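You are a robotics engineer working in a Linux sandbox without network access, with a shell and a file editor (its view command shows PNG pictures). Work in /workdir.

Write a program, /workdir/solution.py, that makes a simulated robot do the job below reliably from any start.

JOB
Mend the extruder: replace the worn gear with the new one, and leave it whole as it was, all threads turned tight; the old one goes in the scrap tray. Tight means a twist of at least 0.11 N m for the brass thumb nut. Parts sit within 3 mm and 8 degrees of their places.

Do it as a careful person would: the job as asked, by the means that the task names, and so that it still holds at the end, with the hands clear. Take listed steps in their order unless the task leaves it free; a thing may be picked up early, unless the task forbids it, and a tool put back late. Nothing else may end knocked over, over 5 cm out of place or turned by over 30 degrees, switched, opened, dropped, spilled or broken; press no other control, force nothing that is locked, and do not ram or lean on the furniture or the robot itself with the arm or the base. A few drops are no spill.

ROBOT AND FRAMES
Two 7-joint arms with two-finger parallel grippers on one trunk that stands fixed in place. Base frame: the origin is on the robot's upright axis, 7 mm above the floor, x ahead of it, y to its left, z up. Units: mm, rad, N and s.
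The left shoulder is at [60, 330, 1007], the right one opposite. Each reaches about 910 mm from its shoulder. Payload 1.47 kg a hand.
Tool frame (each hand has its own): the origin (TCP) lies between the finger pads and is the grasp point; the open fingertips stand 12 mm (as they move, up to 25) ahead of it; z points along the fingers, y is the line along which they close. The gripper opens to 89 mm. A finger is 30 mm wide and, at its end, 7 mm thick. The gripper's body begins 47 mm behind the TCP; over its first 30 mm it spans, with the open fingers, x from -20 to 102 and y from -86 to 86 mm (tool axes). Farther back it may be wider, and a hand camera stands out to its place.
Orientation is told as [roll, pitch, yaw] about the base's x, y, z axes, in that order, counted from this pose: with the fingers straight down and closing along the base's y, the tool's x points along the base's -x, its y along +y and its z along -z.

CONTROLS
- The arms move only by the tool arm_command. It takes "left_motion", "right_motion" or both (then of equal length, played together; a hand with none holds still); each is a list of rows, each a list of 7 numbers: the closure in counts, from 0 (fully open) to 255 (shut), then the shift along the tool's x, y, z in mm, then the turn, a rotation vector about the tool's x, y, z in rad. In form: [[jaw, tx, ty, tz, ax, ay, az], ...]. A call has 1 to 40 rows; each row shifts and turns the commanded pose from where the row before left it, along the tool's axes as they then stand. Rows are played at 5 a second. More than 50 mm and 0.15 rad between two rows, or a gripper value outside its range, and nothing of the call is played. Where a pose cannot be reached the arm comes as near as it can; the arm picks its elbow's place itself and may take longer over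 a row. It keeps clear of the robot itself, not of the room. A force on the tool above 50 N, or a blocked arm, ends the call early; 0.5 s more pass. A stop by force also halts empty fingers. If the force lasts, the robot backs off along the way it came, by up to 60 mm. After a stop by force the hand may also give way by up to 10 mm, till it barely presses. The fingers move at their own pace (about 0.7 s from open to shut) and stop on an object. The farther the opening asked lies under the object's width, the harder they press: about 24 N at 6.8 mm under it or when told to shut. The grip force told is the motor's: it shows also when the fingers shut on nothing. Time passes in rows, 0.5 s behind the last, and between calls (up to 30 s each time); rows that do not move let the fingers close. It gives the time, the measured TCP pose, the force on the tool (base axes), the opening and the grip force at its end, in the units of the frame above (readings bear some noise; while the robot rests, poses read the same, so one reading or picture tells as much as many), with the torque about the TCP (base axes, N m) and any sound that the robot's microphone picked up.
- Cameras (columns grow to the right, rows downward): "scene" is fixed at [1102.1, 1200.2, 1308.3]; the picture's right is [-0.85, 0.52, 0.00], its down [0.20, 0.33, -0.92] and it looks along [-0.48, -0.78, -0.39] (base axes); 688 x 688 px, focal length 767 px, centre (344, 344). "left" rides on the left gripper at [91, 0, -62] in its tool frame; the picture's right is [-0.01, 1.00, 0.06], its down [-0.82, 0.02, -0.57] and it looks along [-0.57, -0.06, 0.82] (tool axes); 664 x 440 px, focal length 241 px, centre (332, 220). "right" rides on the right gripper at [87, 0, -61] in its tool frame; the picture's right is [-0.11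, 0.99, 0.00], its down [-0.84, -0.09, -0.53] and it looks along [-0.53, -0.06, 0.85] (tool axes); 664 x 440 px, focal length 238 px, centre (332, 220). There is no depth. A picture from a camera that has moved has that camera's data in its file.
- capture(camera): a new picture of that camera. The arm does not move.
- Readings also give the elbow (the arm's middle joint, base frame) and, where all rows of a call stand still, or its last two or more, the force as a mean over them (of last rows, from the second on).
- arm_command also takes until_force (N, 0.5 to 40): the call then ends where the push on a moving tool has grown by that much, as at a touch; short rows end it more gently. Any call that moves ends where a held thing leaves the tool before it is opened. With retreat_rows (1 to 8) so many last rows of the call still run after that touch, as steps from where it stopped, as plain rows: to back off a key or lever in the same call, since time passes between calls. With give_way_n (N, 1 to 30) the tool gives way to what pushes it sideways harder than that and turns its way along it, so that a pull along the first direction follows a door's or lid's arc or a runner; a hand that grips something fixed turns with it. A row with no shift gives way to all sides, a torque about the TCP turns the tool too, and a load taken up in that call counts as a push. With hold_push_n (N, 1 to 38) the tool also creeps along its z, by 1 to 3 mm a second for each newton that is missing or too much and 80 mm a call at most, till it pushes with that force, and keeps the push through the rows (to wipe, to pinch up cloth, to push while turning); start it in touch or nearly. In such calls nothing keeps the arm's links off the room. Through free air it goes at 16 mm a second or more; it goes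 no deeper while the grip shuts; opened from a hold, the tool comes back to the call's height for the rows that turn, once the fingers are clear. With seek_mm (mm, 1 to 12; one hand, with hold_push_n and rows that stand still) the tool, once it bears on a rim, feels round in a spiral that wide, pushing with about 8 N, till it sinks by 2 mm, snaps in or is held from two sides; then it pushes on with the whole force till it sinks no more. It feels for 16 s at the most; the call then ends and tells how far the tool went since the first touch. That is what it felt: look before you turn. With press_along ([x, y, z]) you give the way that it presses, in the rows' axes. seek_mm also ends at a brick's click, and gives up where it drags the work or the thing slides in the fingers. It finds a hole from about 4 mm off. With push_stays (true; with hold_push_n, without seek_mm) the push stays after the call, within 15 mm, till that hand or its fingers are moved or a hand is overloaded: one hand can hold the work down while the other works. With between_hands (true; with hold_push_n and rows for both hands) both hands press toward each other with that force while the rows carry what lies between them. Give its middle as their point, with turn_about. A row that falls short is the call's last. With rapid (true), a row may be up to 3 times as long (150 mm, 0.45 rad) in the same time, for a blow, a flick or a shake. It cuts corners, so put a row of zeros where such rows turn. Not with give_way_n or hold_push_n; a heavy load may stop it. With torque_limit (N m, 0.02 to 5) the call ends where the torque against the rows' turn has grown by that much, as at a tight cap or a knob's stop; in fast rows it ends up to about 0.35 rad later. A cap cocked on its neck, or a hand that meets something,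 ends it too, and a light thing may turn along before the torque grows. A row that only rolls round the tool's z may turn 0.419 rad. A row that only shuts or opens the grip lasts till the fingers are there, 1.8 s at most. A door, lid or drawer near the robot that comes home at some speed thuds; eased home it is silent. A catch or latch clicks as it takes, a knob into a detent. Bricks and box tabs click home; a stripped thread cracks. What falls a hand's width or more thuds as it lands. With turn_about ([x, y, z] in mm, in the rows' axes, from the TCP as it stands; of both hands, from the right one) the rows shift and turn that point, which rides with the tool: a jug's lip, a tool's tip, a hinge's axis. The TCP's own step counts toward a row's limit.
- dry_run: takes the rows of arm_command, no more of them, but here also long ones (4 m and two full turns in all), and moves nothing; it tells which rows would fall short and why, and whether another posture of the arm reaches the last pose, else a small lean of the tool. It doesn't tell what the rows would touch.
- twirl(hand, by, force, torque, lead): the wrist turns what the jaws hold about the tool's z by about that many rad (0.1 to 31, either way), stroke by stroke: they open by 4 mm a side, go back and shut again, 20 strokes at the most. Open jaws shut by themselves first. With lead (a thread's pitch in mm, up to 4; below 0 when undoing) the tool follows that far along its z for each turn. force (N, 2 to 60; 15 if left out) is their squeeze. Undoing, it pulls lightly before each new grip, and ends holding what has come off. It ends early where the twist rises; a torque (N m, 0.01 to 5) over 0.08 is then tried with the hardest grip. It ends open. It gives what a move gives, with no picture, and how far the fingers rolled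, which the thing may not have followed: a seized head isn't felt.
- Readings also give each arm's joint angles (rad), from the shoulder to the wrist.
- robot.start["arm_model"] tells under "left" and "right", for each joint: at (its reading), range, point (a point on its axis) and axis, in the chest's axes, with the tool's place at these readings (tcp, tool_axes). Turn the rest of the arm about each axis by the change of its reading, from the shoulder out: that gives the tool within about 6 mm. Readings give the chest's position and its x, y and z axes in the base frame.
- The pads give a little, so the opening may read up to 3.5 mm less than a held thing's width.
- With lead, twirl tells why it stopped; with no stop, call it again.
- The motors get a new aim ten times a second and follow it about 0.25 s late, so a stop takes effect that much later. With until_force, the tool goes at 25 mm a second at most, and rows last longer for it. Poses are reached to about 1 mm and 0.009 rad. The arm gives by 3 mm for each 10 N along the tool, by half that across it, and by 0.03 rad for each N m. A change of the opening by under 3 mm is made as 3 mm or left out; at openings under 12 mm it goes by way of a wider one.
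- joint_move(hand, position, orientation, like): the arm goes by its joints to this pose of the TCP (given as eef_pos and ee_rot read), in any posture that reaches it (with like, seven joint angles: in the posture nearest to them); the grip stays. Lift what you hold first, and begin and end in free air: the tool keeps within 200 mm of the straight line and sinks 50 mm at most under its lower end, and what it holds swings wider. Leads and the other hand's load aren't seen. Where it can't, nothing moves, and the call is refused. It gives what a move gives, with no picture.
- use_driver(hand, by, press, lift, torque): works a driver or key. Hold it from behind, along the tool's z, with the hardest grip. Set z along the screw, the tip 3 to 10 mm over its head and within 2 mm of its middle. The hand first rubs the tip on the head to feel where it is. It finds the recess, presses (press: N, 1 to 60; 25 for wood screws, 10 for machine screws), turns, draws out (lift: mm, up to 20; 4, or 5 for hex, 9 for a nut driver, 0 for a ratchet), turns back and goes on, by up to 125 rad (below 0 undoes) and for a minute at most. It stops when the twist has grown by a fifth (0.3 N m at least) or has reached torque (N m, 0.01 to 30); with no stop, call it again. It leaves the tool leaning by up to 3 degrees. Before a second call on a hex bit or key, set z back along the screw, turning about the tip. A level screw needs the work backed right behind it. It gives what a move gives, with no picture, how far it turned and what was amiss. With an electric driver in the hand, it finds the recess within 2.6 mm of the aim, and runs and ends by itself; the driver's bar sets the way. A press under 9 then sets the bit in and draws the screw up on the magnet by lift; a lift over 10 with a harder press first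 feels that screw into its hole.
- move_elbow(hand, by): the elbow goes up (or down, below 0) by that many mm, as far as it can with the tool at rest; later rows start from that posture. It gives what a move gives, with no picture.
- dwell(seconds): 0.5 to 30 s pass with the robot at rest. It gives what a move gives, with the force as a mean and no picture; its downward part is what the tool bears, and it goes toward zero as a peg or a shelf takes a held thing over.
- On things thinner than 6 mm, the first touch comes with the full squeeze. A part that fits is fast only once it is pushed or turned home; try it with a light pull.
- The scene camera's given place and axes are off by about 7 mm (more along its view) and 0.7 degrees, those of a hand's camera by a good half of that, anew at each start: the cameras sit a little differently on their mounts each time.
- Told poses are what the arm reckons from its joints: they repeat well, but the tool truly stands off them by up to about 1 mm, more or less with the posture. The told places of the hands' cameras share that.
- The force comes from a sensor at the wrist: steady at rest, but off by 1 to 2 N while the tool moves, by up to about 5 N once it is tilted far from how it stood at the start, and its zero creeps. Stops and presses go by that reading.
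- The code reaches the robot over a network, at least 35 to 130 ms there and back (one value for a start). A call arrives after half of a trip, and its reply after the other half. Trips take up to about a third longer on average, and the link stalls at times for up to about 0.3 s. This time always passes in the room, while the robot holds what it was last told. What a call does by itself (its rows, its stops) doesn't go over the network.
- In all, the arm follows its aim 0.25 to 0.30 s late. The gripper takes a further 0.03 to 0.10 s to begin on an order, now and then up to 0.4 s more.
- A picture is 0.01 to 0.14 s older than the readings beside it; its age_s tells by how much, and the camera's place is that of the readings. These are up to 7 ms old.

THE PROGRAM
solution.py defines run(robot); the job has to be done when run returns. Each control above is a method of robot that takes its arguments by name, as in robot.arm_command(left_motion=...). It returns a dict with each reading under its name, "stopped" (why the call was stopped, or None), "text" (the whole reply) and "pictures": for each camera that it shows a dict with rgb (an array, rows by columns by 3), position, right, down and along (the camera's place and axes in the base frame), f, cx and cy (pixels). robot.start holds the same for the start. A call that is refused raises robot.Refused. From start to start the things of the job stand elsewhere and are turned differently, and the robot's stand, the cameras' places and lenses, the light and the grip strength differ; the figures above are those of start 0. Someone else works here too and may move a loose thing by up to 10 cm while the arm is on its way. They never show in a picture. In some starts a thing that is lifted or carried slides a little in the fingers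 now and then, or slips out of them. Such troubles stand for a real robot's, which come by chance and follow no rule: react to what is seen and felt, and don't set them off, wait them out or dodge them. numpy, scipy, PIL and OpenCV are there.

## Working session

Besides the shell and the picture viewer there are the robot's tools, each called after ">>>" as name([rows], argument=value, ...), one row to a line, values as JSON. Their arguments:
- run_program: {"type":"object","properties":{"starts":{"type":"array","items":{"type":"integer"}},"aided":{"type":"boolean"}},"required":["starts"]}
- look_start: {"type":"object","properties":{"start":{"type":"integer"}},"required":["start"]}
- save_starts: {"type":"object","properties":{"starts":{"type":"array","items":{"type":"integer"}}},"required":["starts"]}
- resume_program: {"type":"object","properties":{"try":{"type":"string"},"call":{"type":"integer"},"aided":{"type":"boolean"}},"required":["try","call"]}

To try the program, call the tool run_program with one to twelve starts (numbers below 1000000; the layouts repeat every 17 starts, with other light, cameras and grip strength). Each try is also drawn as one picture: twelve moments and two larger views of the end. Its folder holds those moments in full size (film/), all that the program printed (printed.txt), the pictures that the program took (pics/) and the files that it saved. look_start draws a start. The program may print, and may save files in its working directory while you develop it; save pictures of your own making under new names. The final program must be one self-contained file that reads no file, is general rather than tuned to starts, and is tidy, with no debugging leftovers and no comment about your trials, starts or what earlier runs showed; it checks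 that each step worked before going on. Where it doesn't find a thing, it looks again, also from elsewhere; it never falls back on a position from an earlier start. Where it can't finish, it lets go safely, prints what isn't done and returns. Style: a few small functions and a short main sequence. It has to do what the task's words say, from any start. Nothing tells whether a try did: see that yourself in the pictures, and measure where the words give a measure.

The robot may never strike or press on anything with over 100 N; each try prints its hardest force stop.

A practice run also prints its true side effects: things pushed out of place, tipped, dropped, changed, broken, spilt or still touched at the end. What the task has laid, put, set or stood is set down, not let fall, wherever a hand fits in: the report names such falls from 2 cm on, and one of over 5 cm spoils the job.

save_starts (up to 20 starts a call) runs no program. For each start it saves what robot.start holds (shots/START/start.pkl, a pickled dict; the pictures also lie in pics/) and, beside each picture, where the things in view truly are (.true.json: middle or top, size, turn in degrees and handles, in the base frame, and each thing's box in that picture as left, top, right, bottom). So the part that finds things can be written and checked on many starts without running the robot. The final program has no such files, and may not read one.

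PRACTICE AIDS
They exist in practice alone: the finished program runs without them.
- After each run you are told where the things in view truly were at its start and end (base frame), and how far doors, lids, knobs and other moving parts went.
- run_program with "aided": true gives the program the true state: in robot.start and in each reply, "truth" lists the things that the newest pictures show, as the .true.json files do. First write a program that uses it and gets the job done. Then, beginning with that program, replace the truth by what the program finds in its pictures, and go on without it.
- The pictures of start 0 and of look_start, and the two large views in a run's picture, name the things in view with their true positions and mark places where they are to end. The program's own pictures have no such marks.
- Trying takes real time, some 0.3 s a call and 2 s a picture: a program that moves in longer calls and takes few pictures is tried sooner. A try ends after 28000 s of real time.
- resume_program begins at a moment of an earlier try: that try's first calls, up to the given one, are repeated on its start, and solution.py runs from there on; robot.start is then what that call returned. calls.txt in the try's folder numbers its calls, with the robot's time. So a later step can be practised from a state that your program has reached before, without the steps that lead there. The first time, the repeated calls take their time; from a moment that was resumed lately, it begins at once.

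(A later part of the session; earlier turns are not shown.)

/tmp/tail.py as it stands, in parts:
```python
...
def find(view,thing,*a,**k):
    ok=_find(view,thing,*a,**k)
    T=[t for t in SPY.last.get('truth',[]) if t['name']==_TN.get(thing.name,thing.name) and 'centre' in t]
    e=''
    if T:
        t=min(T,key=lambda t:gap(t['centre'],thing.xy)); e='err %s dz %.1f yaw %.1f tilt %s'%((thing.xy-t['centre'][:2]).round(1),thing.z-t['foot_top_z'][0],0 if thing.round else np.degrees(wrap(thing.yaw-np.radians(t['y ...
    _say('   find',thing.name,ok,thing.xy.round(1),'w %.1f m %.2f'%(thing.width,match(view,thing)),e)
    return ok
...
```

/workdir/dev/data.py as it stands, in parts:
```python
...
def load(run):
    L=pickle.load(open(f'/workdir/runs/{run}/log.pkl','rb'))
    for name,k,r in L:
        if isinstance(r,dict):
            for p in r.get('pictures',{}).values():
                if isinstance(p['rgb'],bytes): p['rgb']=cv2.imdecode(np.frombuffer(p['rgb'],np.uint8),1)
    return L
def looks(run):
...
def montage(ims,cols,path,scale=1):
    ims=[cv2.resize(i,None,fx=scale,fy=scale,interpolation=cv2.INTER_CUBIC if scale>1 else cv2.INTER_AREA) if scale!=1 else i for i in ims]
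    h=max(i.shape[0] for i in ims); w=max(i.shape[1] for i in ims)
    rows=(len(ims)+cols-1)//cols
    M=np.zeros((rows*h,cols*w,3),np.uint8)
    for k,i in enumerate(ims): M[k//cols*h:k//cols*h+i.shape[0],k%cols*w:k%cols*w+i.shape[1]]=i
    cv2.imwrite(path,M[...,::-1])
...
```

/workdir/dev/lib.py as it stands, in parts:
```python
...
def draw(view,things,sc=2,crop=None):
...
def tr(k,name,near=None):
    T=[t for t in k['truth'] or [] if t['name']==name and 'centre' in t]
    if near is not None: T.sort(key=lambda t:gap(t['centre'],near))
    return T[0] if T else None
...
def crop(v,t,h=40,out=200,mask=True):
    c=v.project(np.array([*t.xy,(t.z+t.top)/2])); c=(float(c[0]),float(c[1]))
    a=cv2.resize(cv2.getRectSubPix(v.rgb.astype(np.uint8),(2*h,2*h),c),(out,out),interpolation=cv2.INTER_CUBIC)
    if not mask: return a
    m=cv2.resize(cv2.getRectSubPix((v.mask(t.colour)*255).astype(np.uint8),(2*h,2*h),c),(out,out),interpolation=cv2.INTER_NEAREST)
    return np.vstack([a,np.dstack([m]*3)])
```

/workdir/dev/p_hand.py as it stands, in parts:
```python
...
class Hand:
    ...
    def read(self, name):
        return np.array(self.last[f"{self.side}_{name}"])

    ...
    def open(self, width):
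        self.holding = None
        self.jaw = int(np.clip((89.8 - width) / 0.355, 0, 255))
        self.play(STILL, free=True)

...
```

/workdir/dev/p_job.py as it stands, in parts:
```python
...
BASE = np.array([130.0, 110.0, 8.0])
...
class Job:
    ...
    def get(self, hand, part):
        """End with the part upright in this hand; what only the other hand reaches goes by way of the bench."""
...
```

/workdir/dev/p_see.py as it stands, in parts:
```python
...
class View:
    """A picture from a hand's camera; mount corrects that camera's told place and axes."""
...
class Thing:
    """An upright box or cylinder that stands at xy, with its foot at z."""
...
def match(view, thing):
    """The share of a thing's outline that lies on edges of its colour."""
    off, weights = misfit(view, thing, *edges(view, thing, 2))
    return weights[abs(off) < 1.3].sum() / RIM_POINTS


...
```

>>> run_program(starts=[311,312,313,314,315,316,317,318,319,320,321,322], aided=true)

```text
start 311: the program ran to its end; ended at 1114 s after 349 calls; force stops 0; side effects: none; picture: runs/033_start311/film.png
truly, at the start (base frame, mm): extruder middle [587.0, 164.0, 913.0], turned -91.0 degrees; new gear middle [544.0, -173.0, 874.0], turned -172.0 degrees; gear cover middle [587.0, 164.0, 927.0], turned -91.0 degrees; finned cooler middle [587.0, 164.0, 940.0], turned -91.0 degrees; cooling fan middle [587.0, 164.0, 951.0], turned -91.0 degrees; brass thumb nut middle [569.0, 182.0, 962.0], turned -91.0 degrees; brass thumb nut middle [604.0, 146.0, 962.0], turned 119.0 degrees; scrap tray top [511.0, -7.0, 867.0], turned -84.0 degrees; scrap tray middle [511.0, -7.0, 883.0], turned -84.0 degrees; spares tray middle [555.0, -143.0, 877.0], turned -36.0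 degrees
truly, at the end (base frame, mm): 
truly, parts that move: reflow hot plate start key slides from 0 (shut) to 3 (open) mm: -0 at the start, -0 to -0 on the way, -0 at the end; brass wool slides from 0 (shut) to 10 (open) mm: -0 at the start, -0 to -0 on the way, -0 at the end; hot air gun trigger slides from 0 (shut) to 9 (open) mm: -0 at the start, -0 to -0 on the way, -0 at the end
[155] Trying again: the new gear had to be moved clear.

start 312: the program ran to its end; ended at 1238 s after 345 calls; force stops 0; side effects: none; picture: runs/033_start312/film.png
truly, at the start (base frame, mm): extruder middle [576.0, 132.0, 914.0], turned -57.0 degrees; new gear middle [545.0, -54.0, 875.0], turned -57.0 degrees; gear cover middle [576.0, 132.0, 928.0], turned -57.0 degrees; finned cooler middle [576.0, 132.0, 942.0], turned -57.0 degrees; cooling fan middle [576.0, 132.0, 953.0], turned -57.0 degrees; brass thumb nut middle [551.0, 137.0, 964.0], turned -57.0 degrees; brass thumb nut middle [601.0, 127.0, 965.0], turned -94.0 degrees; scrap tray top [566.0, -225.0, 868.0], turned -102.0 degrees; spares tray middle [537.0, -66.0, 879.0], turned -81.0 degrees; scrap tray middle [566.0, -225.0, 883.0], turned -102.0 degrees
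truly, at the end (base frame, mm): extruder middle [576.0, 133.0, 914.0], turned -56.0 degrees; gear cover middle [576.0, 132.0, 928.0], turned -56.0 degrees; finned cooler middle [577.0, 133.0, 942.0], turned -56.0 degrees; cooling fan middle [577.0, 133.0, 953.0], turned -56.0 degrees; brass thumb nut middle [551.0, 138.0, 964.0], turned -50.0 degrees; brass thumb nut middle [601.0, 129.0, 964.0], turned -20.0 degrees; worn gear middle [564.0, -227.0, 875.0], turned -156.0 degrees; scrap tray top [567.0, -225.0, 868.0], turned -102.0 degrees; extruder leaflet middle [506.0, 676.0, 1001.0], turned -86.0 degrees; scrap tray middle [567.0, -225.0, 883.0], turned -102.0 degrees; pasted board middle [671.0, 389.0, 866.0], turned -51.0 degrees
truly, parts that move: reflow hot plate start key slides from 0 (shut) to 3 (open) mm: -0 at the start, -0 to -0 on the way, -0 at the end; brass wool slides from 0 (shut) to 10 (open) mm: -0 at the start, -0 to -0 on the way, -0 at the end

start 313: the program ran to its end; ended at 1004 s after 355 calls; force stops 0; side effects: none; picture: runs/033_start313/film.png
truly, at the start (base frame, mm): extruder middle [630.0, 172.0, 915.0], turned -68.0 degrees; new gear middle [577.0, -51.0, 876.0], turned -29.0 degrees; gear cover middle [630.0, 172.0, 929.0], turned -68.0 degrees; finned cooler middle [630.0, 172.0, 943.0], turned -68.0 degrees; cooling fan middle [630.0, 172.0, 953.0], turned -68.0 degrees; brass thumb nut middle [607.0, 182.0, 965.0], turned -68.0 degrees; brass thumb nut middle [654.0, 162.0, 966.0], turned 19.0 degrees; scrap tray top [550.0, -247.0, 868.0], turned -71.0 degrees
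truly, at the end (base frame, mm): extruder middle [629.0, 172.0, 915.0], turned -68.0 degrees; gear cover middle [629.0, 172.0, 929.0], turned -68.0 degrees; finned cooler middle [629.0, 172.0, 943.0], turned -68.0 degrees; cooling fan middle [629.0, 172.0, 953.0], turned -68.0 degrees; brass thumb nut middle [605.0, 182.0, 965.0], turned 10.0 degrees; brass thumb nut middle [652.0, 162.0, 965.0], turned 68.0 degrees; worn gear middle [548.0, -248.0, 876.0], turned -100.0 degrees; scrap tray top [550.0, -247.0, 868.0], turned -71.0 degrees; scrap tray middle [550.0, -247.0, 884.0], turned -71.0 degrees; extruder leaflet middle [648.0, 640.0, 996.0], turned -93.0 degrees
truly, parts that move: reflow hot plate start key slides from 0 (shut) to 3 (open) mm: -0 at the start, -0 to -0 on the way, -0 at the end; brass wool slides from 0 (shut) to 10 (open) mm: -0 at the start, -0 to -0 on the way, -0 at the end; hot air gun trigger slides from 0 (shut) to 9 (open) mm: -0 at the start, -0 to -0 on the way, -0 at the end
[176] Trying again: the new gear had to be moved clear.

start 314: the program ran to its end; ended at 1142 s after 332 calls; force stops 0; side effects: none; picture: runs/033_start314/film.png
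truly, at the start (base frame, mm): extruder middle [612.0, 165.0, 908.0], turned -145.0 degrees; new gear middle [572.0, -13.0, 867.0], turned -118.0 degrees; gear cover middle [612.0, 165.0, 922.0], turned -145.0 degrees; finned cooler middle [612.0, 165.0, 936.0], turned -145.0 degrees; cooling fan middle [612.0, 165.0, 947.0], turned -145.0 degrees; brass thumb nut middle [616.0, 191.0, 959.0], turned 111.0 degrees; brass thumb nut middle [607.0, 139.0, 959.0], turned -145.0 degrees; scrap tray top [557.0, -180.0, 859.0], turned -83.0 degrees; scrap tray middle [557.0, -180.0, 874.0], turned -83.0 degrees; spares tray middle [593.0, 1.0, 870.0], turned -93.0 degrees; sleeved wire on its holder middle [715.0, -159.0, 866.0], turned -62.0 degrees
truly, at the end (base frame, mm): extruder middle [614.0, 163.0, 908.0], turned -143.0 degrees; gear cover middle [614.0, 163.0, 922.0], turned -142.0 degrees; finned cooler middle [613.0, 163.0, 936.0], turned -143.0 degrees; cooling fan middle [614.0, 163.0, 947.0], turned -143.0 degrees; brass thumb nut middle [617.0, 188.0, 959.0], turned 76.0 degrees; brass thumb nut middle [610.0, 137.0, 959.0], turned -76.0 degrees; worn gear middle [553.0, -183.0, 867.0], turned 174.0 degrees; scrap tray top [557.0, -180.0, 859.0], turned -83.0 degrees; scrap tray middle [557.0, -180.0, 874.0], turned -83.0 degrees; extruder leaflet middle [576.0, 727.0, 982.0], turned -88.0 degrees
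truly, parts that move: reflow hot plate start key slides from 0 (shut) to 3 (open) mm: -0 at the start, -0 to -0 on the way, -0 at the end; brass wool slides from 0 (shut) to 10 (open) mm: -0 at the start, -0 to -0 on the way, -0 at the end; hot air gun trigger slides from 0 (shut) to 9 (open) mm: -0 at the start, -0 to -0 on the way, -0 at the end

start 315: the program ran to its end; ended at 1085 s after 333 calls; force stops 0; side effects: none; picture: runs/033_start315/film.png
truly, at the start (base frame, mm): extruder middle [592.0, 210.0, 907.0], turned -159.0 degrees; new gear middle [571.0, 7.0, 865.0], turned -69.0 degrees; gear cover middle [592.0, 210.0, 922.0], turned -159.0 degrees; finned cooler middle [592.0, 210.0, 936.0], turned -159.0 degrees; cooling fan middle [592.0, 210.0, 948.0], turned -159.0 degrees; brass thumb nut middle [603.0, 235.0, 960.0], turned -159.0 degrees; brass thumb nut middle [581.0, 186.0, 960.0], turned -159.0 degrees; scrap tray top [537.0, -213.0, 858.0], turned -140.0 degrees; scrap tray middle [537.0, -213.0, 873.0], turned -140.0 degrees; spares tray middle [576.0, -10.0, 868.0], turned -106.0 degrees
truly, at the end (base frame, mm): extruder middle [592.0, 211.0, 907.0], turned -158.0 degrees; gear cover middle [593.0, 211.0, 922.0], turned -158.0 degrees; finned cooler middle [593.0, 211.0, 936.0], turned -158.0 degrees; cooling fan middle [593.0, 211.0, 948.0], turned -158.0 degrees; brass thumb nut middle [603.0, 235.0, 960.0], turned 117.0 degrees; brass thumb nut middle [582.0, 186.0, 960.0], turned -21.0 degrees; worn gear middle [537.0, -216.0, 865.0], turned -142.0 degrees; scrap tray top [537.0, -213.0, 858.0], turned -140.0 degrees; scrap tray middle [537.0, -213.0, 873.0], turned -140.0 degrees;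 rechargeable battery middle [658.0, -502.0, 878.0], turned -33.0 degrees; extruder leaflet middle [599.0, 694.0, 989.0], turned -94.0 degrees
truly, parts that move: reflow hot plate start key slides from 0 (shut) to 3 (open) mm: -0 at the start, -0 to -0 on the way, -0 at the end; brass wool slides from 0 (shut) to 10 (open) mm: -0 at the start, -0 to -0 on the way, -0 at the end; hot air gun trigger slides from 0 (shut) to 9 (open) mm: -0 at the start, -0 to -0 on the way, -0 at the end

start 316: the program ran to its end; ended at 1197 s after 352 calls; force stops 0; side effects: none; picture: runs/033_start316/film.png
truly, at the start (base frame, mm): extruder middle [502.0, 280.0, 911.0], turned -110.0 degrees; new gear middle [601.0, -186.0, 870.0], turned 167.0 degrees; gear cover middle [502.0, 280.0, 925.0], turned -110.0 degrees; finned cooler middle [502.0, 280.0, 940.0], turned -110.0 degrees; cooling fan middle [502.0, 280.0, 951.0], turned -110.0 degrees; brass thumb nut middle [491.0, 304.0, 964.0], turned -9.0 degrees; brass thumb nut middle [513.0, 257.0, 963.0], turned -168.0 degrees; scrap tray top [575.0, -23.0, 863.0], turned -110.0 degrees; scrap tray middle [575.0, -23.0, 879.0], turned -110.0 degrees; spares tray middle [614.0, -204.0, 874.0], turned -67.0 degrees; extruder leaflet middle [502.0, 643.0, 984.0], turned -88.0 degrees
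truly, at the end (base frame, mm): extruder middle [497.0, 280.0, 911.0], turned -110.0 degrees; gear cover middle [497.0, 281.0, 925.0], turned -110.0 degrees; finned cooler middle [497.0, 281.0, 939.0], turned -110.0 degrees; cooling fan middle [497.0, 281.0, 951.0], turned -110.0 degrees; brass thumb nut middle [486.0, 304.0, 962.0], turned -53.0 degrees; brass thumb nut middle [509.0, 257.0, 962.0], turned -39.0 degrees; worn gear middle [569.0, -20.0, 870.0], turned 175.0 degrees; scrap tray top [575.0, -23.0, 863.0], turned -110.0 degrees; extruder leaflet middle [502.0, 643.0, 984.0], turned -88.0 degrees; pasted board middle [663.0, 465.0, 861.0], turned -118.0 degrees
truly, parts that move: reflow hot plate start key slides from 0 (shut) to 3 (open) mm: -0 at the start, -0 to -0 on the way, -0 at the end; brass wool slides from 0 (shut) to 10 (open) mm: -0 at the start, -0 to -0 on the way, -0 at the end
[158] Trying again: the new gear had to be moved clear.

start 317: the program ran to its end; ended at 1155 s after 339 calls; force stops 0; side effects: none; picture: runs/033_start317/film.png
truly, at the start (base frame, mm): extruder middle [642.0, 342.0, 918.0], turned -18.0 degrees; new gear middle [663.0, 130.0, 878.0], turned 5.0 degrees; gear cover middle [642.0, 342.0, 932.0], turned -18.0 degrees; finned cooler middle [642.0, 342.0, 946.0], turned -18.0 degrees; cooling fan middle [642.0, 342.0, 957.0], turned -18.0 degrees; brass thumb nut middle [620.0, 331.0, 969.0], turned -173.0 degrees; brass thumb nut middle [665.0, 354.0, 969.0], turned -74.0 degrees; scrap tray top [700.0, -38.0, 871.0], turned -128.0 degrees
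truly, at the end (base frame, mm): extruder middle [640.0, 343.0, 918.0], turned -16.0 degrees; gear cover middle [640.0, 344.0, 932.0], turned -17.0 degrees; finned cooler middle [640.0, 344.0, 946.0], turned -16.0 degrees; cooling fan middle [640.0, 344.0, 957.0], turned -16.0 degrees; brass thumb nut middle [618.0, 331.0, 968.0], turned 130.0 degrees; brass thumb nut middle [663.0, 356.0, 968.0], turned 63.0 degrees; worn gear middle [682.0, -55.0, 878.0], turned -58.0 degrees; scrap tray top [701.0, -37.0, 871.0], turned -128.0 degrees
truly, parts that move: reflow hot plate start key slides from 0 (shut) to 3 (open) mm: -0 at the start, -0 to -0 on the way, -0 at the end; brass wool slides from 0 (shut) to 10 (open) mm: -0 at the start, -0 to -0 on the way, -0 at the end; hot air gun trigger slides from 0 (shut) to 9 (open) mm: -0 at the start, -0 to -0 on the way, -0 at the end

start 318: the program ran to its end; ended at 1028 s after 349 calls; force stops 0; side effects: none; picture: runs/033_start318/film.png
truly, at the start (base frame, mm): extruder middle [621.0, 69.0, 921.0], turned -49.0 degrees; new gear middle [624.0, -247.0, 881.0], turned -154.0 degrees; gear cover middle [621.0, 69.0, 935.0], turned -49.0 degrees; finned cooler middle [621.0, 69.0, 949.0], turned -49.0 degrees; cooling fan middle [621.0, 69.0, 960.0], turned -49.0 degrees; brass thumb nut middle [595.0, 71.0, 972.0], turned -93.0 degrees; brass thumb nut middle [646.0, 68.0, 972.0], turned 108.0 degrees; scrap tray top [631.0, -90.0, 874.0], turned -74.0 degrees; scrap tray middle [631.0, -90.0, 890.0], turned -74.0 degrees; spares tray middle [627.0, -231.0, 884.0], turned -72.0 degrees
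truly, at the end (base frame, mm): extruder middle [620.0, 71.0, 921.0], turned -48.0 degrees; gear cover middle [621.0, 71.0, 935.0], turned -49.0 degrees; finned cooler middle [621.0, 71.0, 949.0], turned -49.0 degrees; cooling fan middle [621.0, 71.0, 960.0], turned -49.0 degrees; brass thumb nut middle [595.0, 73.0, 971.0], turned 69.0 degrees; brass thumb nut middle [646.0, 70.0, 971.0], turned 87.0 degrees; worn gear middle [630.0, -90.0, 881.0], turned -37.0 degrees; scrap tray top [632.0, -90.0, 874.0], turned -74.0 degrees; extruder leaflet middle [562.0, 612.0, 1011.0], turned -85.0 degrees; spares tray middle [627.0, -231.0, 884.0], turned -72.0 degrees
truly, parts that move: reflow hot plate start key slides from 0 (shut) to 3 (open) mm: -0 at the start, -0 to -0 on the way, -0 at the end; brass wool slides from 0 (shut) to 10 (open) mm: -0 at the start, -0 to -0 on the way, -0 at the end; hot air gun trigger slides from 0 (shut) to 9 (open) mm: -0 at the start, -0 to -0 on the way, -0 at the end

start 319: the program ran to its end; ended at 1089 s after 349 calls; force stops 0; side effects: none; picture: runs/033_start319/film.png
truly, at the start (base frame, mm): extruder middle [644.0, 309.0, 908.0], turned -177.0 degrees; new gear middle [624.0, 128.0, 867.0], turned 135.0 degrees; gear cover middle [644.0, 309.0, 922.0], turned -177.0 degrees; finned cooler middle [644.0, 309.0, 937.0], turned -177.0 degrees; cooling fan middle [644.0, 309.0, 948.0], turned -177.0 degrees; brass thumb nut middle [662.0, 329.0, 961.0], turned -62.0 degrees; brass thumb nut middle [627.0, 289.0, 961.0], turned -75.0 degrees; scrap tray top [621.0, -94.0, 859.0], turned -91.0 degrees; scrap tray middle [621.0, -94.0, 875.0], turned -91.0 degrees; spares tray middle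 [649.0, 113.0, 869.0], turned -58.0 degrees
truly, at the end (base frame, mm): extruder middle [644.0, 309.0, 908.0], turned -175.0 degrees; gear cover middle [644.0, 310.0, 922.0], turned -175.0 degrees; finned cooler middle [644.0, 310.0, 937.0], turned -176.0 degrees; cooling fan middle [644.0, 309.0, 948.0], turned -175.0 degrees; brass thumb nut middle [661.0, 329.0, 960.0], turned -95.0 degrees; brass thumb nut middle [627.0, 289.0, 960.0], turned 136.0 degrees; worn gear middle [618.0, -96.0, 867.0], turned -163.0 degrees; scrap tray top [621.0, -94.0, 859.0], turned -91.0 degrees
truly, parts that move: reflow hot plate start key slides from 0 (shut) to 3 (open) mm: -0 at the start, -0 to -0 on the way, -0 at the end; brass wool slides from 0 (shut) to 10 (open) mm: -0 at the start, -0 to -0 on the way, -0 at the end; hot air gun trigger slides from 0 (shut) to 9 (open) mm: -0 at the start, -0 to -0 on the way, -0 at the end
[175] Trying again: the new gear had to be moved clear.

start 320: the program ran to its end; ended at 1091 s after 344 calls; force stops 0; side effects: none; picture: runs/033_start320/film.png
truly, at the start (base frame, mm): extruder middle [546.0, 239.0, 911.0], turned -125.0 degrees; new gear middle [572.0, 6.0, 872.0], turned 75.0 degrees; gear cover middle [546.0, 239.0, 925.0], turned -125.0 degrees; finned cooler middle [546.0, 239.0, 939.0], turned -125.0 degrees; cooling fan middle [546.0, 240.0, 950.0], turned -125.0 degrees; brass thumb nut middle [541.0, 265.0, 961.0], turned -125.0 degrees; brass thumb nut middle [550.0, 214.0, 962.0], turned 126.0 degrees; scrap tray top [568.0, -164.0, 864.0], turned -104.0 degrees; spares tray middle [573.0, -15.0, 874.0], turned -103.0 degrees; scrap tray middle [568.0, -164.0,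 880.0], turned -104.0 degrees; kit board middle [731.0, 35.0, 866.0], turned -110.0 degrees; extruder leaflet middle [529.0, 705.0, 991.0], turned -89.0 degrees; sleeved wire on its holder middle [784.0, -212.0, 870.0], turned -95.0 degrees; hot air gun trigger middle [846.0, -107.0, 878.0], slid to -0.0 (shut 0.0, open 9.0); hot air gun middle [828.0, -110.0, 878.0], turned -87.0 degrees
truly, at the end (base frame, mm): extruder middle [542.0, 239.0, 911.0], turned -123.0 degrees; gear cover middle [542.0, 240.0, 925.0], turned -124.0 degrees; finned cooler middle [542.0, 239.0, 939.0], turned -124.0 degrees; cooling fan middle [541.0, 239.0, 950.0], turned -123.0 degrees; brass thumb nut middle [537.0, 264.0, 961.0], turned -49.0 degrees; brass thumb nut middle [547.0, 214.0, 961.0], turned -36.0 degrees; worn gear middle [569.0, -163.0, 872.0], turned -123.0 degrees; scrap tray top [569.0, -163.0, 864.0], turned -104.0 degrees; extruder leaflet middle [529.0, 705.0, 991.0], turned -89.0 degrees; scrap tray middle [569.0, -163.0, 880.0], turned -104.0 degrees
truly, parts that move: hot air gun trigger slides from 0 (shut) to 9 (open) mm: -0 at the start, -0 to -0 on the way, -0 at the end; reflow hot plate start key slides from 0 (shut) to 3 (open) mm: -0 at the start, -0 to -0 on the way, -0 at the end; brass wool slides from 0 (shut) to 10 (open) mm: -0 at the start, -0 to -0 on the way, -0 at the end
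[193] Trying again: the cover is no longer there.

start 321: the program ran to its end; ended at 1143 s after 334 calls; force stops 0; side effects: none; picture: runs/033_start321/film.png
truly, at the start (base frame, mm): extruder middle [694.0, 273.0, 912.0], turned -88.0 degrees; new gear middle [640.0, 65.0, 873.0], turned -102.0 degrees; gear cover middle [694.0, 273.0, 926.0], turned -88.0 degrees; finned cooler middle [694.0, 273.0, 940.0], turned -88.0 degrees; cooling fan middle [694.0, 273.0, 951.0], turned -88.0 degrees; brass thumb nut middle [676.0, 290.0, 963.0], turned 26.0 degrees; brass thumb nut middle [713.0, 255.0, 962.0], turned -88.0 degrees; scrap tray top [672.0, -191.0, 866.0], turned -104.0 degrees; spares tray middle [663.0, 58.0, 876.0], turned -85.0 degrees; scrap tray middle [672.0, -191.0, 882.0], turned -104.0 degrees
truly, at the end (base frame, mm): extruder middle [690.0, 274.0, 912.0], turned -88.0 degrees; gear cover middle [691.0, 274.0, 926.0], turned -88.0 degrees; finned cooler middle [690.0, 274.0, 940.0], turned -88.0 degrees; cooling fan middle [691.0, 274.0, 951.0], turned -87.0 degrees; brass thumb nut middle [672.0, 291.0, 962.0], turned 10.0 degrees; brass thumb nut middle [709.0, 257.0, 962.0], turned 51.0 degrees; worn gear middle [669.0, -193.0, 873.0], turned 164.0 degrees; scrap tray top [672.0, -191.0, 866.0], turned -104.0 degrees
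truly, parts that move: reflow hot plate start key slides from 0 (shut) to 3 (open) mm: -0 at the start, -0 to -0 on the way, -0 at the end; brass wool slides from 0 (shut) to 10 (open) mm: -0 at the start, -0 to -0 on the way, -0 at the end; hot air gun trigger slides from 0 (shut) to 9 (open) mm: -0 at the start, -0 to -0 on the way, -0 at the end

start 322: the program ran to its end; ended at 1107 s after 332 calls; force stops 0; side effects: none; picture: runs/033_start322/film.png
truly, at the start (base frame, mm): extruder middle [651.0, 221.0, 909.0], turned -37.0 degrees; new gear middle [568.0, -196.0, 868.0], turned -71.0 degrees; gear cover middle [651.0, 221.0, 923.0], turned -37.0 degrees; finned cooler middle [651.0, 221.0, 937.0], turned -37.0 degrees; cooling fan middle [651.0, 221.0, 948.0], turned -37.0 degrees; brass thumb nut middle [625.0, 218.0, 960.0], turned -37.0 degrees; brass thumb nut middle [677.0, 225.0, 960.0], turned -37.0 degrees; scrap tray top [577.0, -30.0, 860.0], turned -110.0 degrees; scrap tray middle [577.0, -30.0, 876.0], turned -110.0 degrees; spares tray middle [566.0, -179.0, 871.0], turned -114.0 degrees; kit board middle [750.0, 9.0, 861.0], turned -131.0 degrees; sleeved wire on its holder middle [743.0, -229.0, 866.0], turned -57.0 degrees
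truly, at the end (base frame, mm): extruder middle [649.0, 222.0, 909.0], turned -37.0 degrees; gear cover middle [649.0, 221.0, 923.0], turned -37.0 degrees; finned cooler middle [650.0, 223.0, 937.0], turned -37.0 degrees; cooling fan middle [649.0, 222.0, 948.0], turned -37.0 degrees; brass thumb nut middle [623.0, 218.0, 960.0], turned 98.0 degrees; brass thumb nut middle [675.0, 226.0, 960.0], turned -51.0 degrees; worn gear middle [568.0, -27.0, 868.0], turned 175.0 degrees; scrap tray top [577.0, -30.0, 860.0], turned -110.0 degrees; spares tray middle [566.0, -179.0, 871.0], turned -114.0 degrees
truly, parts that move: reflow hot plate start key slides from 0 (shut) to 3 (open) mm: -0 at the start, -0 to -0 on the way, -0 at the end; brass wool slides from 0 (shut) to 10 (open) mm: -0 at the start, -0 to -0 on the way, -0 at the end; hot air gun trigger slides from 0 (shut) to 9 (open) mm: -0 at the start, -0 to -0 on the way, -0 at the end
```

```bash
cd /workdir; cat > dev/check.py <<'E'
import sys,pickle,glob,numpy as np
for d in sorted(glob.glob(f'/workdir/runs/{sys.argv[1]}*')):
    L=pickle.load(open(d+'/log.pkl','rb')); T=None; tw=[]; F=0
    for name,k,r in L:
        if name=='print': continue
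        if any(t['name']=='extruder' for t in r.get('truth',[])): T=r['truth']
        if name=='twirl' and k['by']>0 and r['stopped']: tw.append(r['stopped'][:150])
        for s in('left','right'):
            if s+'_ft_force' in r: F=max(F,np.linalg.norm(r[s+'_ft_force']))
    o=[]
    if T:
        e=[t for t in T if t['name']=='extruder'][0]
        o=[(t['name'][-5:],np.subtract(t['centre'],e['centre']).astype(int).tolist(),int((t['yaw']-e['yaw']+180)%360-180),t['tilt']) for t in T if 'centre' in t and np.linalg.norm(np.subtract(t['centre'],e['centre']))<70 and t is not e]
    print(d[14:],'F',round(F),o); 
    if len(sys.argv)>2: print('    ',tw)
E
python3 dev/check.py 033; python3 dev/check.py 033_start311 v
```

```text
033_start311 F 11 [(' gear', [0, -1, 13], -37, 0), ('cover', [-1, -1, 14], 0, 0), ('ooler', [0, 0, 27], 0, 0), ('g fan', [0, 0, 38], 0, 0), ('b nut', [-19, 16, 49], 127, 0), ('b nut', [18, -17, 49], 148, 0)]
033_start312 F 12 [(' gear', [0, 0, 14], 110, 0), ('cover', [0, -1, 14], 0, 0), ('ooler', [1, 0, 28], 0, 0), ('g fan', [1, 0, 39], 0, 0), ('b nut', [-25, 5, 50], 6, 0), ('b nut', [25, -4, 50], 36, 0)]
033_start313 F 10 [(' gear', [0, 0, 13], 160, 0), ('cover', [0, 0, 14], 0, 0), ('ooler', [0, 0, 28], 0, 0), ('g fan', [0, 0, 38], 0, 0), ('b nut', [-24, 10, 50], 78, 0), ('b nut', [23, -10, 50], 136, 0)]
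033_start314 F 14 [(' gear', [-1, 0, 13], 64, 0), ('cover', [0, 0, 14], 1, 0), ('ooler', [-1, 0, 28], 0, 0), ('g fan', [0, 0, 39], 0, 0), ('b nut', [3, 25, 51], -141, 0), ('b nut', [-4, -26, 51], 67, 0)]
033_start315 F 11 [(' gear', [0, 0, 14], 36, 0), ('cover', [1, 0, 15], 0, 0), ('ooler', [1, 0, 29], 0, 0), ('g fan', [1, 0, 41], 0, 0), ('b nut', [11, 24, 53], -85, 0), ('b nut', [-10, -25, 53], 137, 0)]
033_start316 F 13 [(' gear', [0, 0, 14], 35, 0), ('cover', [0, 1, 14], 0, 0), ('ooler', [0, 1, 28], 0, 0), ('g fan', [0, 1, 40], 0, 0), ('b nut', [-11, 24, 51], 57, 0), ('b nut', [12, -23, 51], 71, 0)]
033_start317 F 9 [(' gear', [0, 0, 13], 166, 0), ('cover', [0, 1, 14], -1, 0), ('ooler', [0, 1, 28], 0, 0), ('g fan', [0, 1, 39], 0, 0), ('b nut', [-22, -12, 50], 146, 0), ('b nut', [23, 13, 50], 79, 0)]
033_start318 F 7 [(' gear', [0, 0, 13], 12, 0), ('cover', [1, 0, 14], -1, 0), ('ooler', [1, 0, 28], -1, 0), ('g fan', [1, 0, 39], -1, 0), ('b nut', [-25, 2, 50], 117, 0), ('b nut', [26, -1, 50], 135, 0)]
033_start319 F 9 [(' gear', [0, 0, 14], 15, 0), ('cover', [0, 1, 14], 0, 0), ('ooler', [0, 1, 29], -1, 0), ('g fan', [0, 0, 40], 0, 0), ('b nut', [17, 20, 52], 80, 0), ('b nut', [-17, -20, 52], -49, 0)]
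033_start320 F 8 [(' gear', [0, 0, 14], -180, 0), ('cover', [0, 1, 14], -1, 0), ('ooler', [0, 0, 28], -1, 0), ('g fan', [-1, 0, 39], 0, 0), ('b nut', [-5, 25, 50], 74, 0), ('b nut', [5, -25, 50], 87, 0)]
033_start321 F 9 [(' gear', [1, 0, 13], 71, 0), ('cover', [1, 0, 14], 0, 0), ('ooler', [0, 0, 28], 0, 0), ('g fan', [1, 0, 39], 1, 0), ('b nut', [-18, 17, 50], 98, 0), ('b nut', [19, -17, 50], 139, 0)]
033_start322 F 8 [(' gear', [0, 0, 13], 79, 0), ('cover', [0, -1, 14], 0, 0), ('ooler', [1, 1, 28], 0, 0), ('g fan', [0, 0, 39], 0, 0), ('b nut', [-26, -4, 51], 135, 0), ('b nut', [26, 4, 51], -14, 0)]
033_start311 F 11 [(' gear', [0, -1, 13], -37, 0), ('cover', [-1, -1, 14], 0, 0), ('ooler', [0, 0, 27], 0, 0), ('g fan', [0, 0, 38], 0, 0), ('b nut', [-19, 16, 49], 127, 0), ('b nut', [18, -17, 49], 148, 0)]
     ['the twist at the wrist rose to the torque asked for', 'the twist at the wrist rose to the torque asked for']
```

View /workdir/runs/033_start311/film.png

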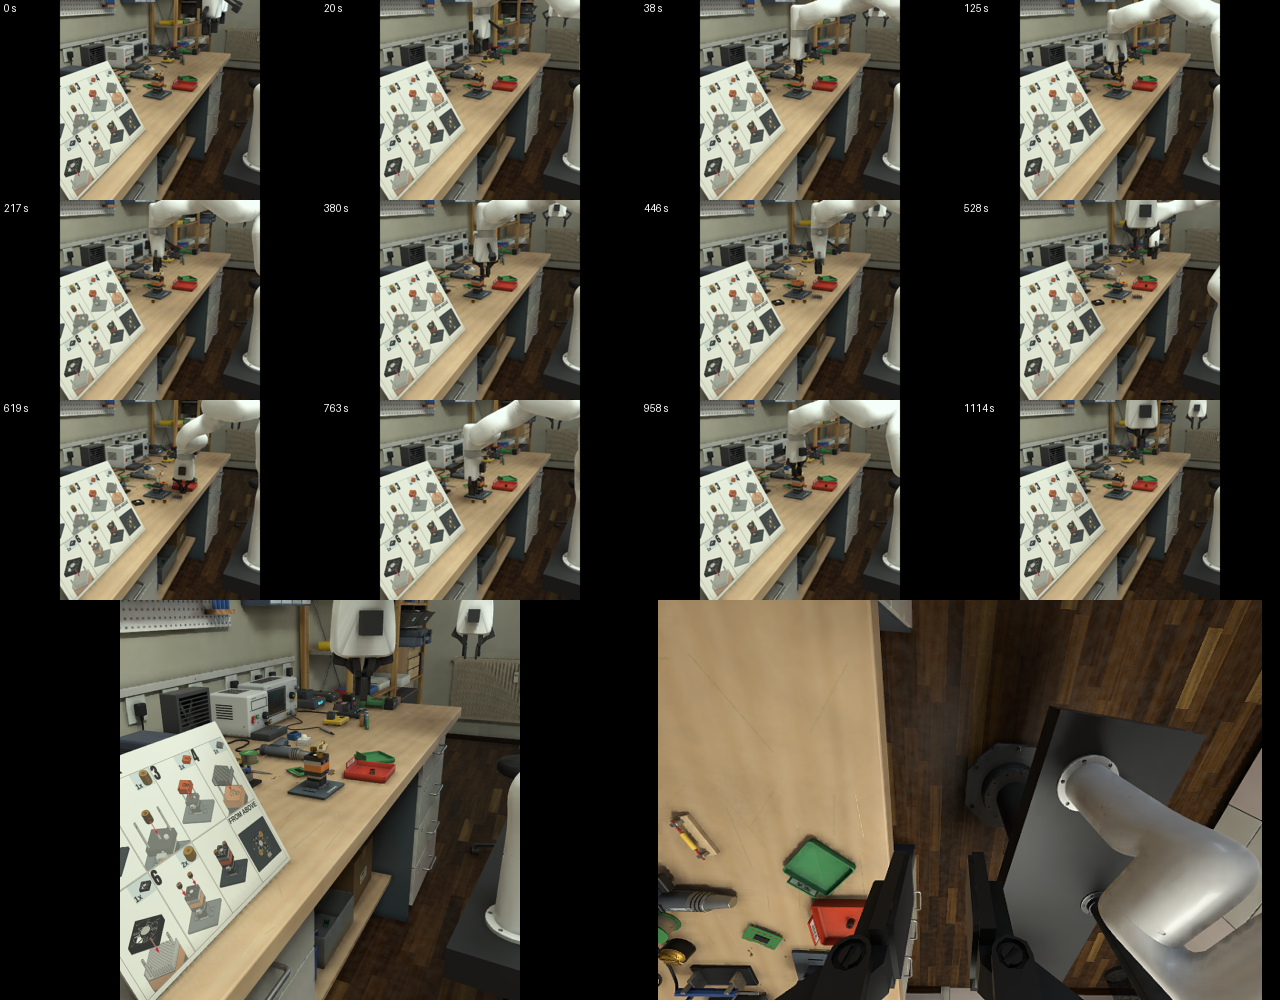

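```bash
cd /workdir; cat > dev/t27.py <<'E'
import re,glob,numpy as np,sys
for d in sorted(glob.glob('/workdir/runs/028*')+glob.glob('/workdir/runs/033*')):
    t=open(d+'/trace.txt').read()
    E=np.array([[float(x) for x in m] for m in re.findall(r'find extruder True .*? m ([\d.]+) err \[ *([-\d.]+) +([-\d.]+) *\] dz ([-\d.]+)',t)])
    e=np.hypot(E[:,1],E[:,2])
    print(d[14:],len(E),'m %.2f/%.2f'%(E[:,0].min(),np.median(E[:,0])),'err med %.1f max %.1f'%(np.median(e),e.max()),'dz %.1f'%np.median(E[:,3]),re.findall(r'< touch_nut:thumb nut ([-\d.]+)',t), [float(x) for x in re.findall(r'met ([-\d.]+)',t)][-11:])
E
python3 dev/t27.py; grep -n "find extruder" runs/028_start302/trace.txt
```

```text
028_start263 15 m 0.60/0.69 err med 0.9 max 1.2 dz -1.0 ['-0.19', '-0.43', '-0.63'] [8.4, 8.6, 8.6, 16.6, 11.3, 26.0, 5.6, 8.9, 8.5, 24.6, 24.4]
028_start300 15 m 0.56/0.70 err med 1.1 max 2.0 dz -0.1 ['-0.47', '-0.6', '-0.5'] [8.4, 9.1, 14.1, 50.6, 26.7, 8.7, 22.7, 9.1, 9.6, 24.4, 24.5]
028_start301 15 m 0.54/0.67 err med 0.9 max 1.5 dz -1.1 ['2.26', '-0.49', '-0.39'] [10.1, 8.4, 17.0, 49.9, 4.4, 22.5, 8.0, -7.9, 8.4, 24.5, 24.6]
028_start302 16 m 0.50/0.68 err med 2.3 max 3.1 dz -0.2 ['2.34', '-0.19', '-0.19'] [18.7, 5.2, 19.4, 5.2, 34.7, 23.4, 12.3, -8.0, 12.1, 24.8, 24.8]
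028_start303 15 m 0.61/0.70 err med 0.9 max 1.4 dz -0.4 ['-7.12', '0.07', '-0.23'] [10.0, 17.0, 21.2, 4.8, 4.8, 8.5, -7.7, 8.6, -8.0, 25.1, 24.8]
028_start304 15 m 0.61/0.72 err med 1.4 max 1.8 dz -0.2 ['0.71', '-1.0', '-0.7'] [8.9, 8.3, 9.2, 5.0, 49.1, 5.2, 22.5, 8.5, 9.8, 24.0, 24.3]
028_start305 15 m 0.54/0.70 err med 1.6 max 2.3 dz -1.5 ['5.91', '-0.3', '-0.1'] [9.3, 9.5, 8.5, 4.3, 5.3, 33.9, 4.7, 7.6, 8.9, 24.7, 24.9]
028_start306 15 m 0.45/0.51 err med 1.3 max 2.9 dz 0.2 ['6.35', '-1.1', '-1.3'] [9.5, 9.0, 11.2, 52.8, 35.0, 22.7, 12.5, 12.5, -8.0, 23.9, 23.7]
028_start307 15 m 0.59/0.73 err med 0.8 max 1.9 dz -0.9 ['2.46', '-0.13', '-0.23'] [9.2, 8.2, 5.6, 5.8, 33.9, 4.7, 12.2, -8.5, 9.7, 24.9, 24.8]
028_start308 16 m 0.59/0.73 err med 0.6 max 1.2 dz 0.0 ['4.28', '-0.23', '-0.13'] [8.8, 10.1, 9.0, 5.2, 5.1, 35.1, 18.7, 8.5, 9.3, 24.8, 24.9]
028_start309 15 m 0.62/0.76 err med 1.4 max 2.1 dz -0.1 ['-2.3', '-1.0', '-1.2'] [8.4, 9.9, 16.7, 50.3, 33.3, 23.0, 12.1, -9.0, 8.1, 24.0, 23.8]
028_start310 16 m 0.53/0.74 err med 0.8 max 2.1 dz -0.2 ['-0.59', '-0.71', '-0.71'] [4.5, 32.7, 9.1, 8.9, 3.8, 15.5, 4.6, 7.1, 7.2, 24.3, 24.3]
7:[29]    find extruder True [641.6 308.3] w 127.4 m 0.62 err [-2.4 -0.7] dz -2.5 yaw 0.5 tilt 0
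16:[33]    find extruder True [643.3 308.5] w 127.4 m 0.71 err [-0.7 -0.5] dz -0.2 yaw 0.5 tilt 0
28:[50]    find extruder True [643.2 308.7] w 127.4 m 0.73 err [-0.8 -0.3] dz -0.2 yaw 0.5 tilt 0
40:[68]    find extruder True [643.2 308.7] w 127.4 m 0.81 err [-0.8 -0.3] dz -0.2 yaw 0.3 tilt 0
48:[84]    find extruder True [641.7 308.7] w 127.4 m 0.68 err [-2.3 -0.3] dz -0.2 yaw 0.5 tilt 0
56:[100]    find extruder True [643.4 308.6] w 127.4 m 0.83 err [-0.6 -0.4] dz -0.2 yaw 0.3 tilt 0
64:[114]    find extruder True [641.8 308.7] w 127.4 m 0.90 err [-2.2 -0.3] dz -0.2 yaw 0.3 tilt 0
125:[195]    find extruder True [641.5 308.6] w 127.4 m 0.83 err [-2.5 -0.4] dz -0.2 yaw 0.2 tilt 0
147:[221]    find extruder True [635.9 306.6] w 127.4 m 0.68 err [-3.1 -0.4] dz -0.2 yaw -0.3 tilt 0
162:[243]    find extruder True [637.9 306.5] w 127.4 m 0.65 err [-1.1 -0.5] dz -0.2 yaw -0.3 tilt 0
175:[265]    find extruder True [635.9 306.7] w 127.4 m 0.50 err [-3.1 -0.3] dz -0.2 yaw -0.1 tilt 0
191:[288]    find extruder True [637.4 306.5] w 127.4 m 0.67 err [-1.6 -0.5] dz -0.2 yaw -0.2 tilt 0
206:[311]    find extruder True [635.5 306.8] w 127.4 m 0.69 err [-2.5 -0.2] dz -0.2 yaw -0.2 tilt 0
224:[336]    find extruder True [634.6 307.1] w 127.4 m 0.59 err [-2.4  0.1] dz -0.2 yaw -0.5 tilt 0
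231:[350]    find extruder True [633.6 306. ] w 127.4 m 0.57 err [-2.4 -1. ] dz -0.2 yaw 0.4 tilt 0
240:[364]    find extruder True [634.7 306.2] w 127.4 m 0.68 err [-1.3 -0.8] dz -0.2 yaw 0.1 tilt 0Traceback (most recent call last):
  File "/workdir/dev/t27.py", line 5, in <module>
    e=np.hypot(E[:,1],E[:,2])
               ~^^^^^
IndexError: too many indices for array: array is 1-dimensional, but 2 were indexed
```

```bash
cd /workdir; ls -la runs/033_start311 | head -20; head -20 runs/033_start311/trace.txt; wc -l runs/033*/trace.txt
```

```text
total 17440
drwxr-xr-x   4 agent agent     4096 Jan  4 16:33 .
drwxr-xr-x 134 agent agent     4096 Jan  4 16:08 ..
-rw-r--r--   1 agent agent     7764 Jan  1  1970 calls.txt
drwxr-xr-x   2 agent agent     4096 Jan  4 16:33 film
-rw-r--r--   1 agent agent  1274890 Jan  1  1970 film.png
-rw-r--r--   1 agent agent 16480885 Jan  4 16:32 log.pkl
drwxr-xr-x   2 agent agent     4096 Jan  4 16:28 pics
-rw-r--r--   1 agent agent       56 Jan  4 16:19 printed.txt
-rw-r--r--   1 agent agent    56063 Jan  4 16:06 solution.py
-rw-r--r--   1 agent agent     9681 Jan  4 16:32 trace.txt
[0] > find_extruder
[8] > measure_extruder
[21] > feel_height
[21] > touch_nut:thumb nut
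[25]    met 28.4 short of aim
[25] < touch_nut:thumb nut 3.37
[29]    find extruder True [584.9 163.3] w 119.9 m 0.74 
[29] > find_trays
[29]    find spares tray True [ 553.3 -139.4] w 95.1 m 0.90 
[29]    find scrap tray True [502.3  -9.7] w 110.5 m 0.73 
[29]    find new gear True [ 541.6 -171.6] w 13.8 m 0.97 
[29]    find new gear True [ 541.6 -171.6] w 13.8 m 0.97 
[29] > draw_nearer
[29] > lay_aside:thumb nut
[29] > take_off:thumb nut
[33]    find extruder True [585.2 163.5] w 119.9 m 0.80 
[33]    find thumb nut True [603.2 145.9] w 16.0 m 0.91 
[38]   twirl -17.98 [603.9, 145.9, 985.5]
[39]   STOP it has come off its thread and is still held
[39]   twirl -15.88 [604.9, 146.0, 992.1]
   221 runs/033_start311/trace.txt
   210 runs/033_start312/trace.txt
   218 runs/033_start313/trace.txt
   212 runs/033_start314/trace.txt
   206 runs/033_start315/trace.txt
   225 runs/033_start316/trace.txt
   209 runs/033_start317/trace.txt
   228 runs/033_start318/trace.txt
   226 runs/033_start319/trace.txt
   220 runs/033_start320/trace.txt
   207 runs/033_start321/trace.txt
   206 runs/033_start322/trace.txt
  2588 total
```

```bash
cd /workdir; sed -i 's/^    e=np.hypot/    if not len(E): continue\n    e=np.hypot/; s#glob.glob(./workdir/runs/028\*.)+glob.glob(./workdir/runs/033\*.)#glob.glob("/workdir/runs/"+sys.argv[1]+"*")#' dev/t27.py; python3 dev/t27.py 033; cat runs/0{25,28,33}*/trace.txt | grep -oE "find [a-z ]+ (True|False) .* m [0-9.]+" | sed -E 's/find (.*) (True|False) .* m ([0-9.]+)/\1|\2|\3/' | python3 -c "
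import sys,numpy as np,collections
D=collections.defaultdict(list)
for l in sys.stdin:
    a,b,c=l.strip().split('|'); D[a,b].append(float(c))
for k in sorted(D): print(k,len(D[k]),np.percentile(D[k],[0,2,10,50]).round(2))"
```

```text
033_start312 15 m 0.52/0.73 err med 1.1 max 1.5 dz -1.5 ['6.02', '-0.01', '0.09'] [9.1, 16.6, 5.0, 3.7, 5.0, 9.2, -8.0, 9.2, -7.5, 25.0, 25.1]
033_start313 15 m 0.57/0.77 err med 0.4 max 1.0 dz -1.8 ['-5.47', '-0.09', '-0.5'] [10.2, 8.8, 5.0, 4.7, 4.2, 4.0, 7.5, -7.9, 7.1, 24.9, 24.5]
033_start314 15 m 0.64/0.71 err med 0.9 max 1.9 dz -0.6 ['1.72', '-0.73', '-0.93'] [9.0, 19.2, 51.5, 26.9, 13.0, 8.6, -8.0, 9.3, -7.8, 24.3, 24.1]
033_start315 15 m 0.61/0.68 err med 0.9 max 1.1 dz -0.9 ['-5.02', '-0.33', '-0.53'] [8.4, 8.8, 4.9, 5.4, 5.0, 4.8, 8.6, 8.9, -7.9, 24.7, 24.5]
033_start316 15 m 0.60/0.72 err med 1.2 max 2.1 dz -0.6 ['-3.54', '-1.79', '-1.69'] [9.9, 8.6, 4.3, 46.0, 34.2, 4.3, 8.5, -7.3, 8.5, 23.2, 23.3]
033_start317 15 m 0.54/0.70 err med 1.3 max 2.1 dz -0.2 ['0.21', '-0.3', '-0.3'] [9.3, 15.7, 15.7, 6.1, 4.7, 6.4, 9.9, 9.9, -7.9, 24.7, 24.7]
033_start318 15 m 0.55/0.68 err med 1.4 max 2.1 dz -1.3 ['1.72', '-0.89', '-0.79'] [9.0, 4.6, 49.0, 34.0, 23.2, 8.5, -7.9, 8.1, -7.7, 24.1, 24.2]
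033_start319 15 m 0.58/0.65 err med 0.7 max 1.5 dz 0.6 ['1.02', '-0.99', '-0.89'] [9.2, 9.0, 8.3, 5.4, 34.3, 4.6, 12.0, 8.8, -8.0, 24.0, 24.1]
033_start320 15 m 0.62/0.72 err med 0.8 max 1.9 dz -0.3 ['-2.88', '-0.03', '0.07'] [7.8, 17.7, 5.4, 5.0, 19.2, 8.1, -8.0, 8.3, -7.8, 25.0, 25.1]
033_start321 15 m 0.59/0.72 err med 1.2 max 1.9 dz 0.6 ['-5.18', '-0.71', '-0.91'] [9.2, 8.8, 9.0, 4.7, 5.0, 34.0, 21.6, 10.0, 8.2, 24.3, 24.1]
033_start322 15 m 0.56/0.72 err med 2.4 max 2.9 dz -0.9 ['1.82', '0.08', '-0.12'] [8.3, 4.6, 4.7, 4.5, 5.1, 8.1, -7.9, 8.1, -7.8, 25.1, 24.9]
('cooler', 'False') 80 [0.   0.   0.   0.02]
('cooler', 'True') 239 [0.4  0.45 0.46 0.74]
('cover', 'False') 1 [0. 0. 0. 0.]
('cover', 'True') 150 [0.48 0.58 0.95 0.99]
('extruder', 'True') 530 [0.45 0.53 0.62 0.72]
('fan', 'False') 17 [0.   0.   0.   0.02]
('fan', 'True') 209 [0.42 0.46 0.51 0.93]
('new gear', 'False') 2 [0. 0. 0. 0.]
('new gear', 'True') 394 [0.44 0.65 0.82 0.97]
('scrap tray', 'False') 1 [0. 0. 0. 0.]
('scrap tray', 'True') 119 [0.41 0.58 0.61 0.72]
('spares tray', 'True') 121 [0.48 0.53 0.64 0.79]
('thumb nut', 'False') 2 [0. 0. 0. 0.]
('thumb nut', 'True') 532 [0.59 0.72 0.81 0.95]
('worn gear', 'False') 1 [0. 0. 0. 0.]
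('worn gear', 'True') 332 [0.41 0.47 0.81 0.88]
```

```bash
cd /workdir/dev; grep "find extruder" ../runs/028_start306/trace.txt; cat > t28.py <<'E'
from lib import *
ims=[]
for a in sys.argv[1:]:
    run,ns=a.split(':'); s,L=looks(run)
    for n in ns.split(','):
        l=min(L,key=lambda l:abs(l['n']-int(n))); t=tr(l,'extruder'); v=View(l['pic'],np.zeros(6))
        w=float(open(f'/workdir/runs/{run}/trace.txt').read().split('find extruder')[1].split(' w ')[1].split()[0])
        th=Thing('e','grey or orange',BASE*w/130,False,np.array(t['centre'][:2]),t['foot_top_z'][0],np.radians(t['yaw'])); find(v,th,20,stretch=0.03); print(match(v,th))
        ims+=[draw(v,[th],2,(130,8)), cv2.resize(crop(v,th,130,520)[520:],(520,520))]
montage(ims,4,'/workdir/out/a.png',0.8)
E
python3 t28.py 028_start306:33,66,230,290
```

```text
[29]    find extruder True [621.8 395.7] w 130.2 m 0.49 err [-1.2 -0.3] dz -6.2 yaw 0.2 tilt 0
[34]    find extruder True [622.5 396.3] w 130.2 m 0.74 err [-0.5  0.3] dz 0.2 yaw 0.6 tilt 0
[51]    find extruder True [623.2 396.5] w 130.2 m 0.75 err [-0.8  0.5] dz 0.2 yaw 0.5 tilt 0
[67]    find extruder True [625.6 395.9] w 130.2 m 0.50 err [ 2.6 -1.1] dz 0.2 yaw 0.1 tilt 0
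[81]    find extruder True [622.5 396.1] w 130.2 m 0.70 err [-0.5 -0.9] dz 0.2 yaw 0.1 tilt 0
[95]    find extruder True [625.6 396.2] w 130.2 m 0.50 err [ 2.6 -0.8] dz 0.2 yaw 0.1 tilt 0
[110]    find extruder True [622.6 396.2] w 130.2 m 0.91 err [-0.4 -0.8] dz 0.2 yaw 0.1 tilt 0
[174]    find extruder True [622.5 396.1] w 130.2 m 0.89 err [-0.5 -0.9] dz 0.2 yaw 0.2 tilt 0
[196]    find extruder True [626.5 396.1] w 130.2 m 0.46 err [ 2.5 -0.9] dz 0.2 yaw -1.1 tilt 0
[219]    find extruder True [622.9 396.4] w 130.2 m 0.57 err [-1.1 -0.6] dz 0.2 yaw -0.1 tilt 0
[242]    find extruder True [625.8 396.2] w 130.2 m 0.47 err [ 2.8 -0.8] dz 0.2 yaw -0.4 tilt 0
[265]    find extruder True [625.8 396.1] w 130.2 m 0.45 err [ 2.8 -0.9] dz 0.2 yaw -0.4 tilt 0
[292]    find extruder True [631.1 393. ] w 130.2 m 0.54 err [-0.9 -1. ] dz 0.2 yaw 0.1 tilt 0
[305]    find extruder True [628.3 398.2] w 130.2 m 0.46 err [-1.7 -0.8] dz 0.2 yaw 0.2 tilt 0
[319]    find extruder True [628.4 398.2] w 130.2 m 0.51 err [-1.6 -0.8] dz 0.2 yaw 0.2 tilt 0
0.7395833333333334
0.5208333333333334
0.5067934782608695
0.5208333333333334
```

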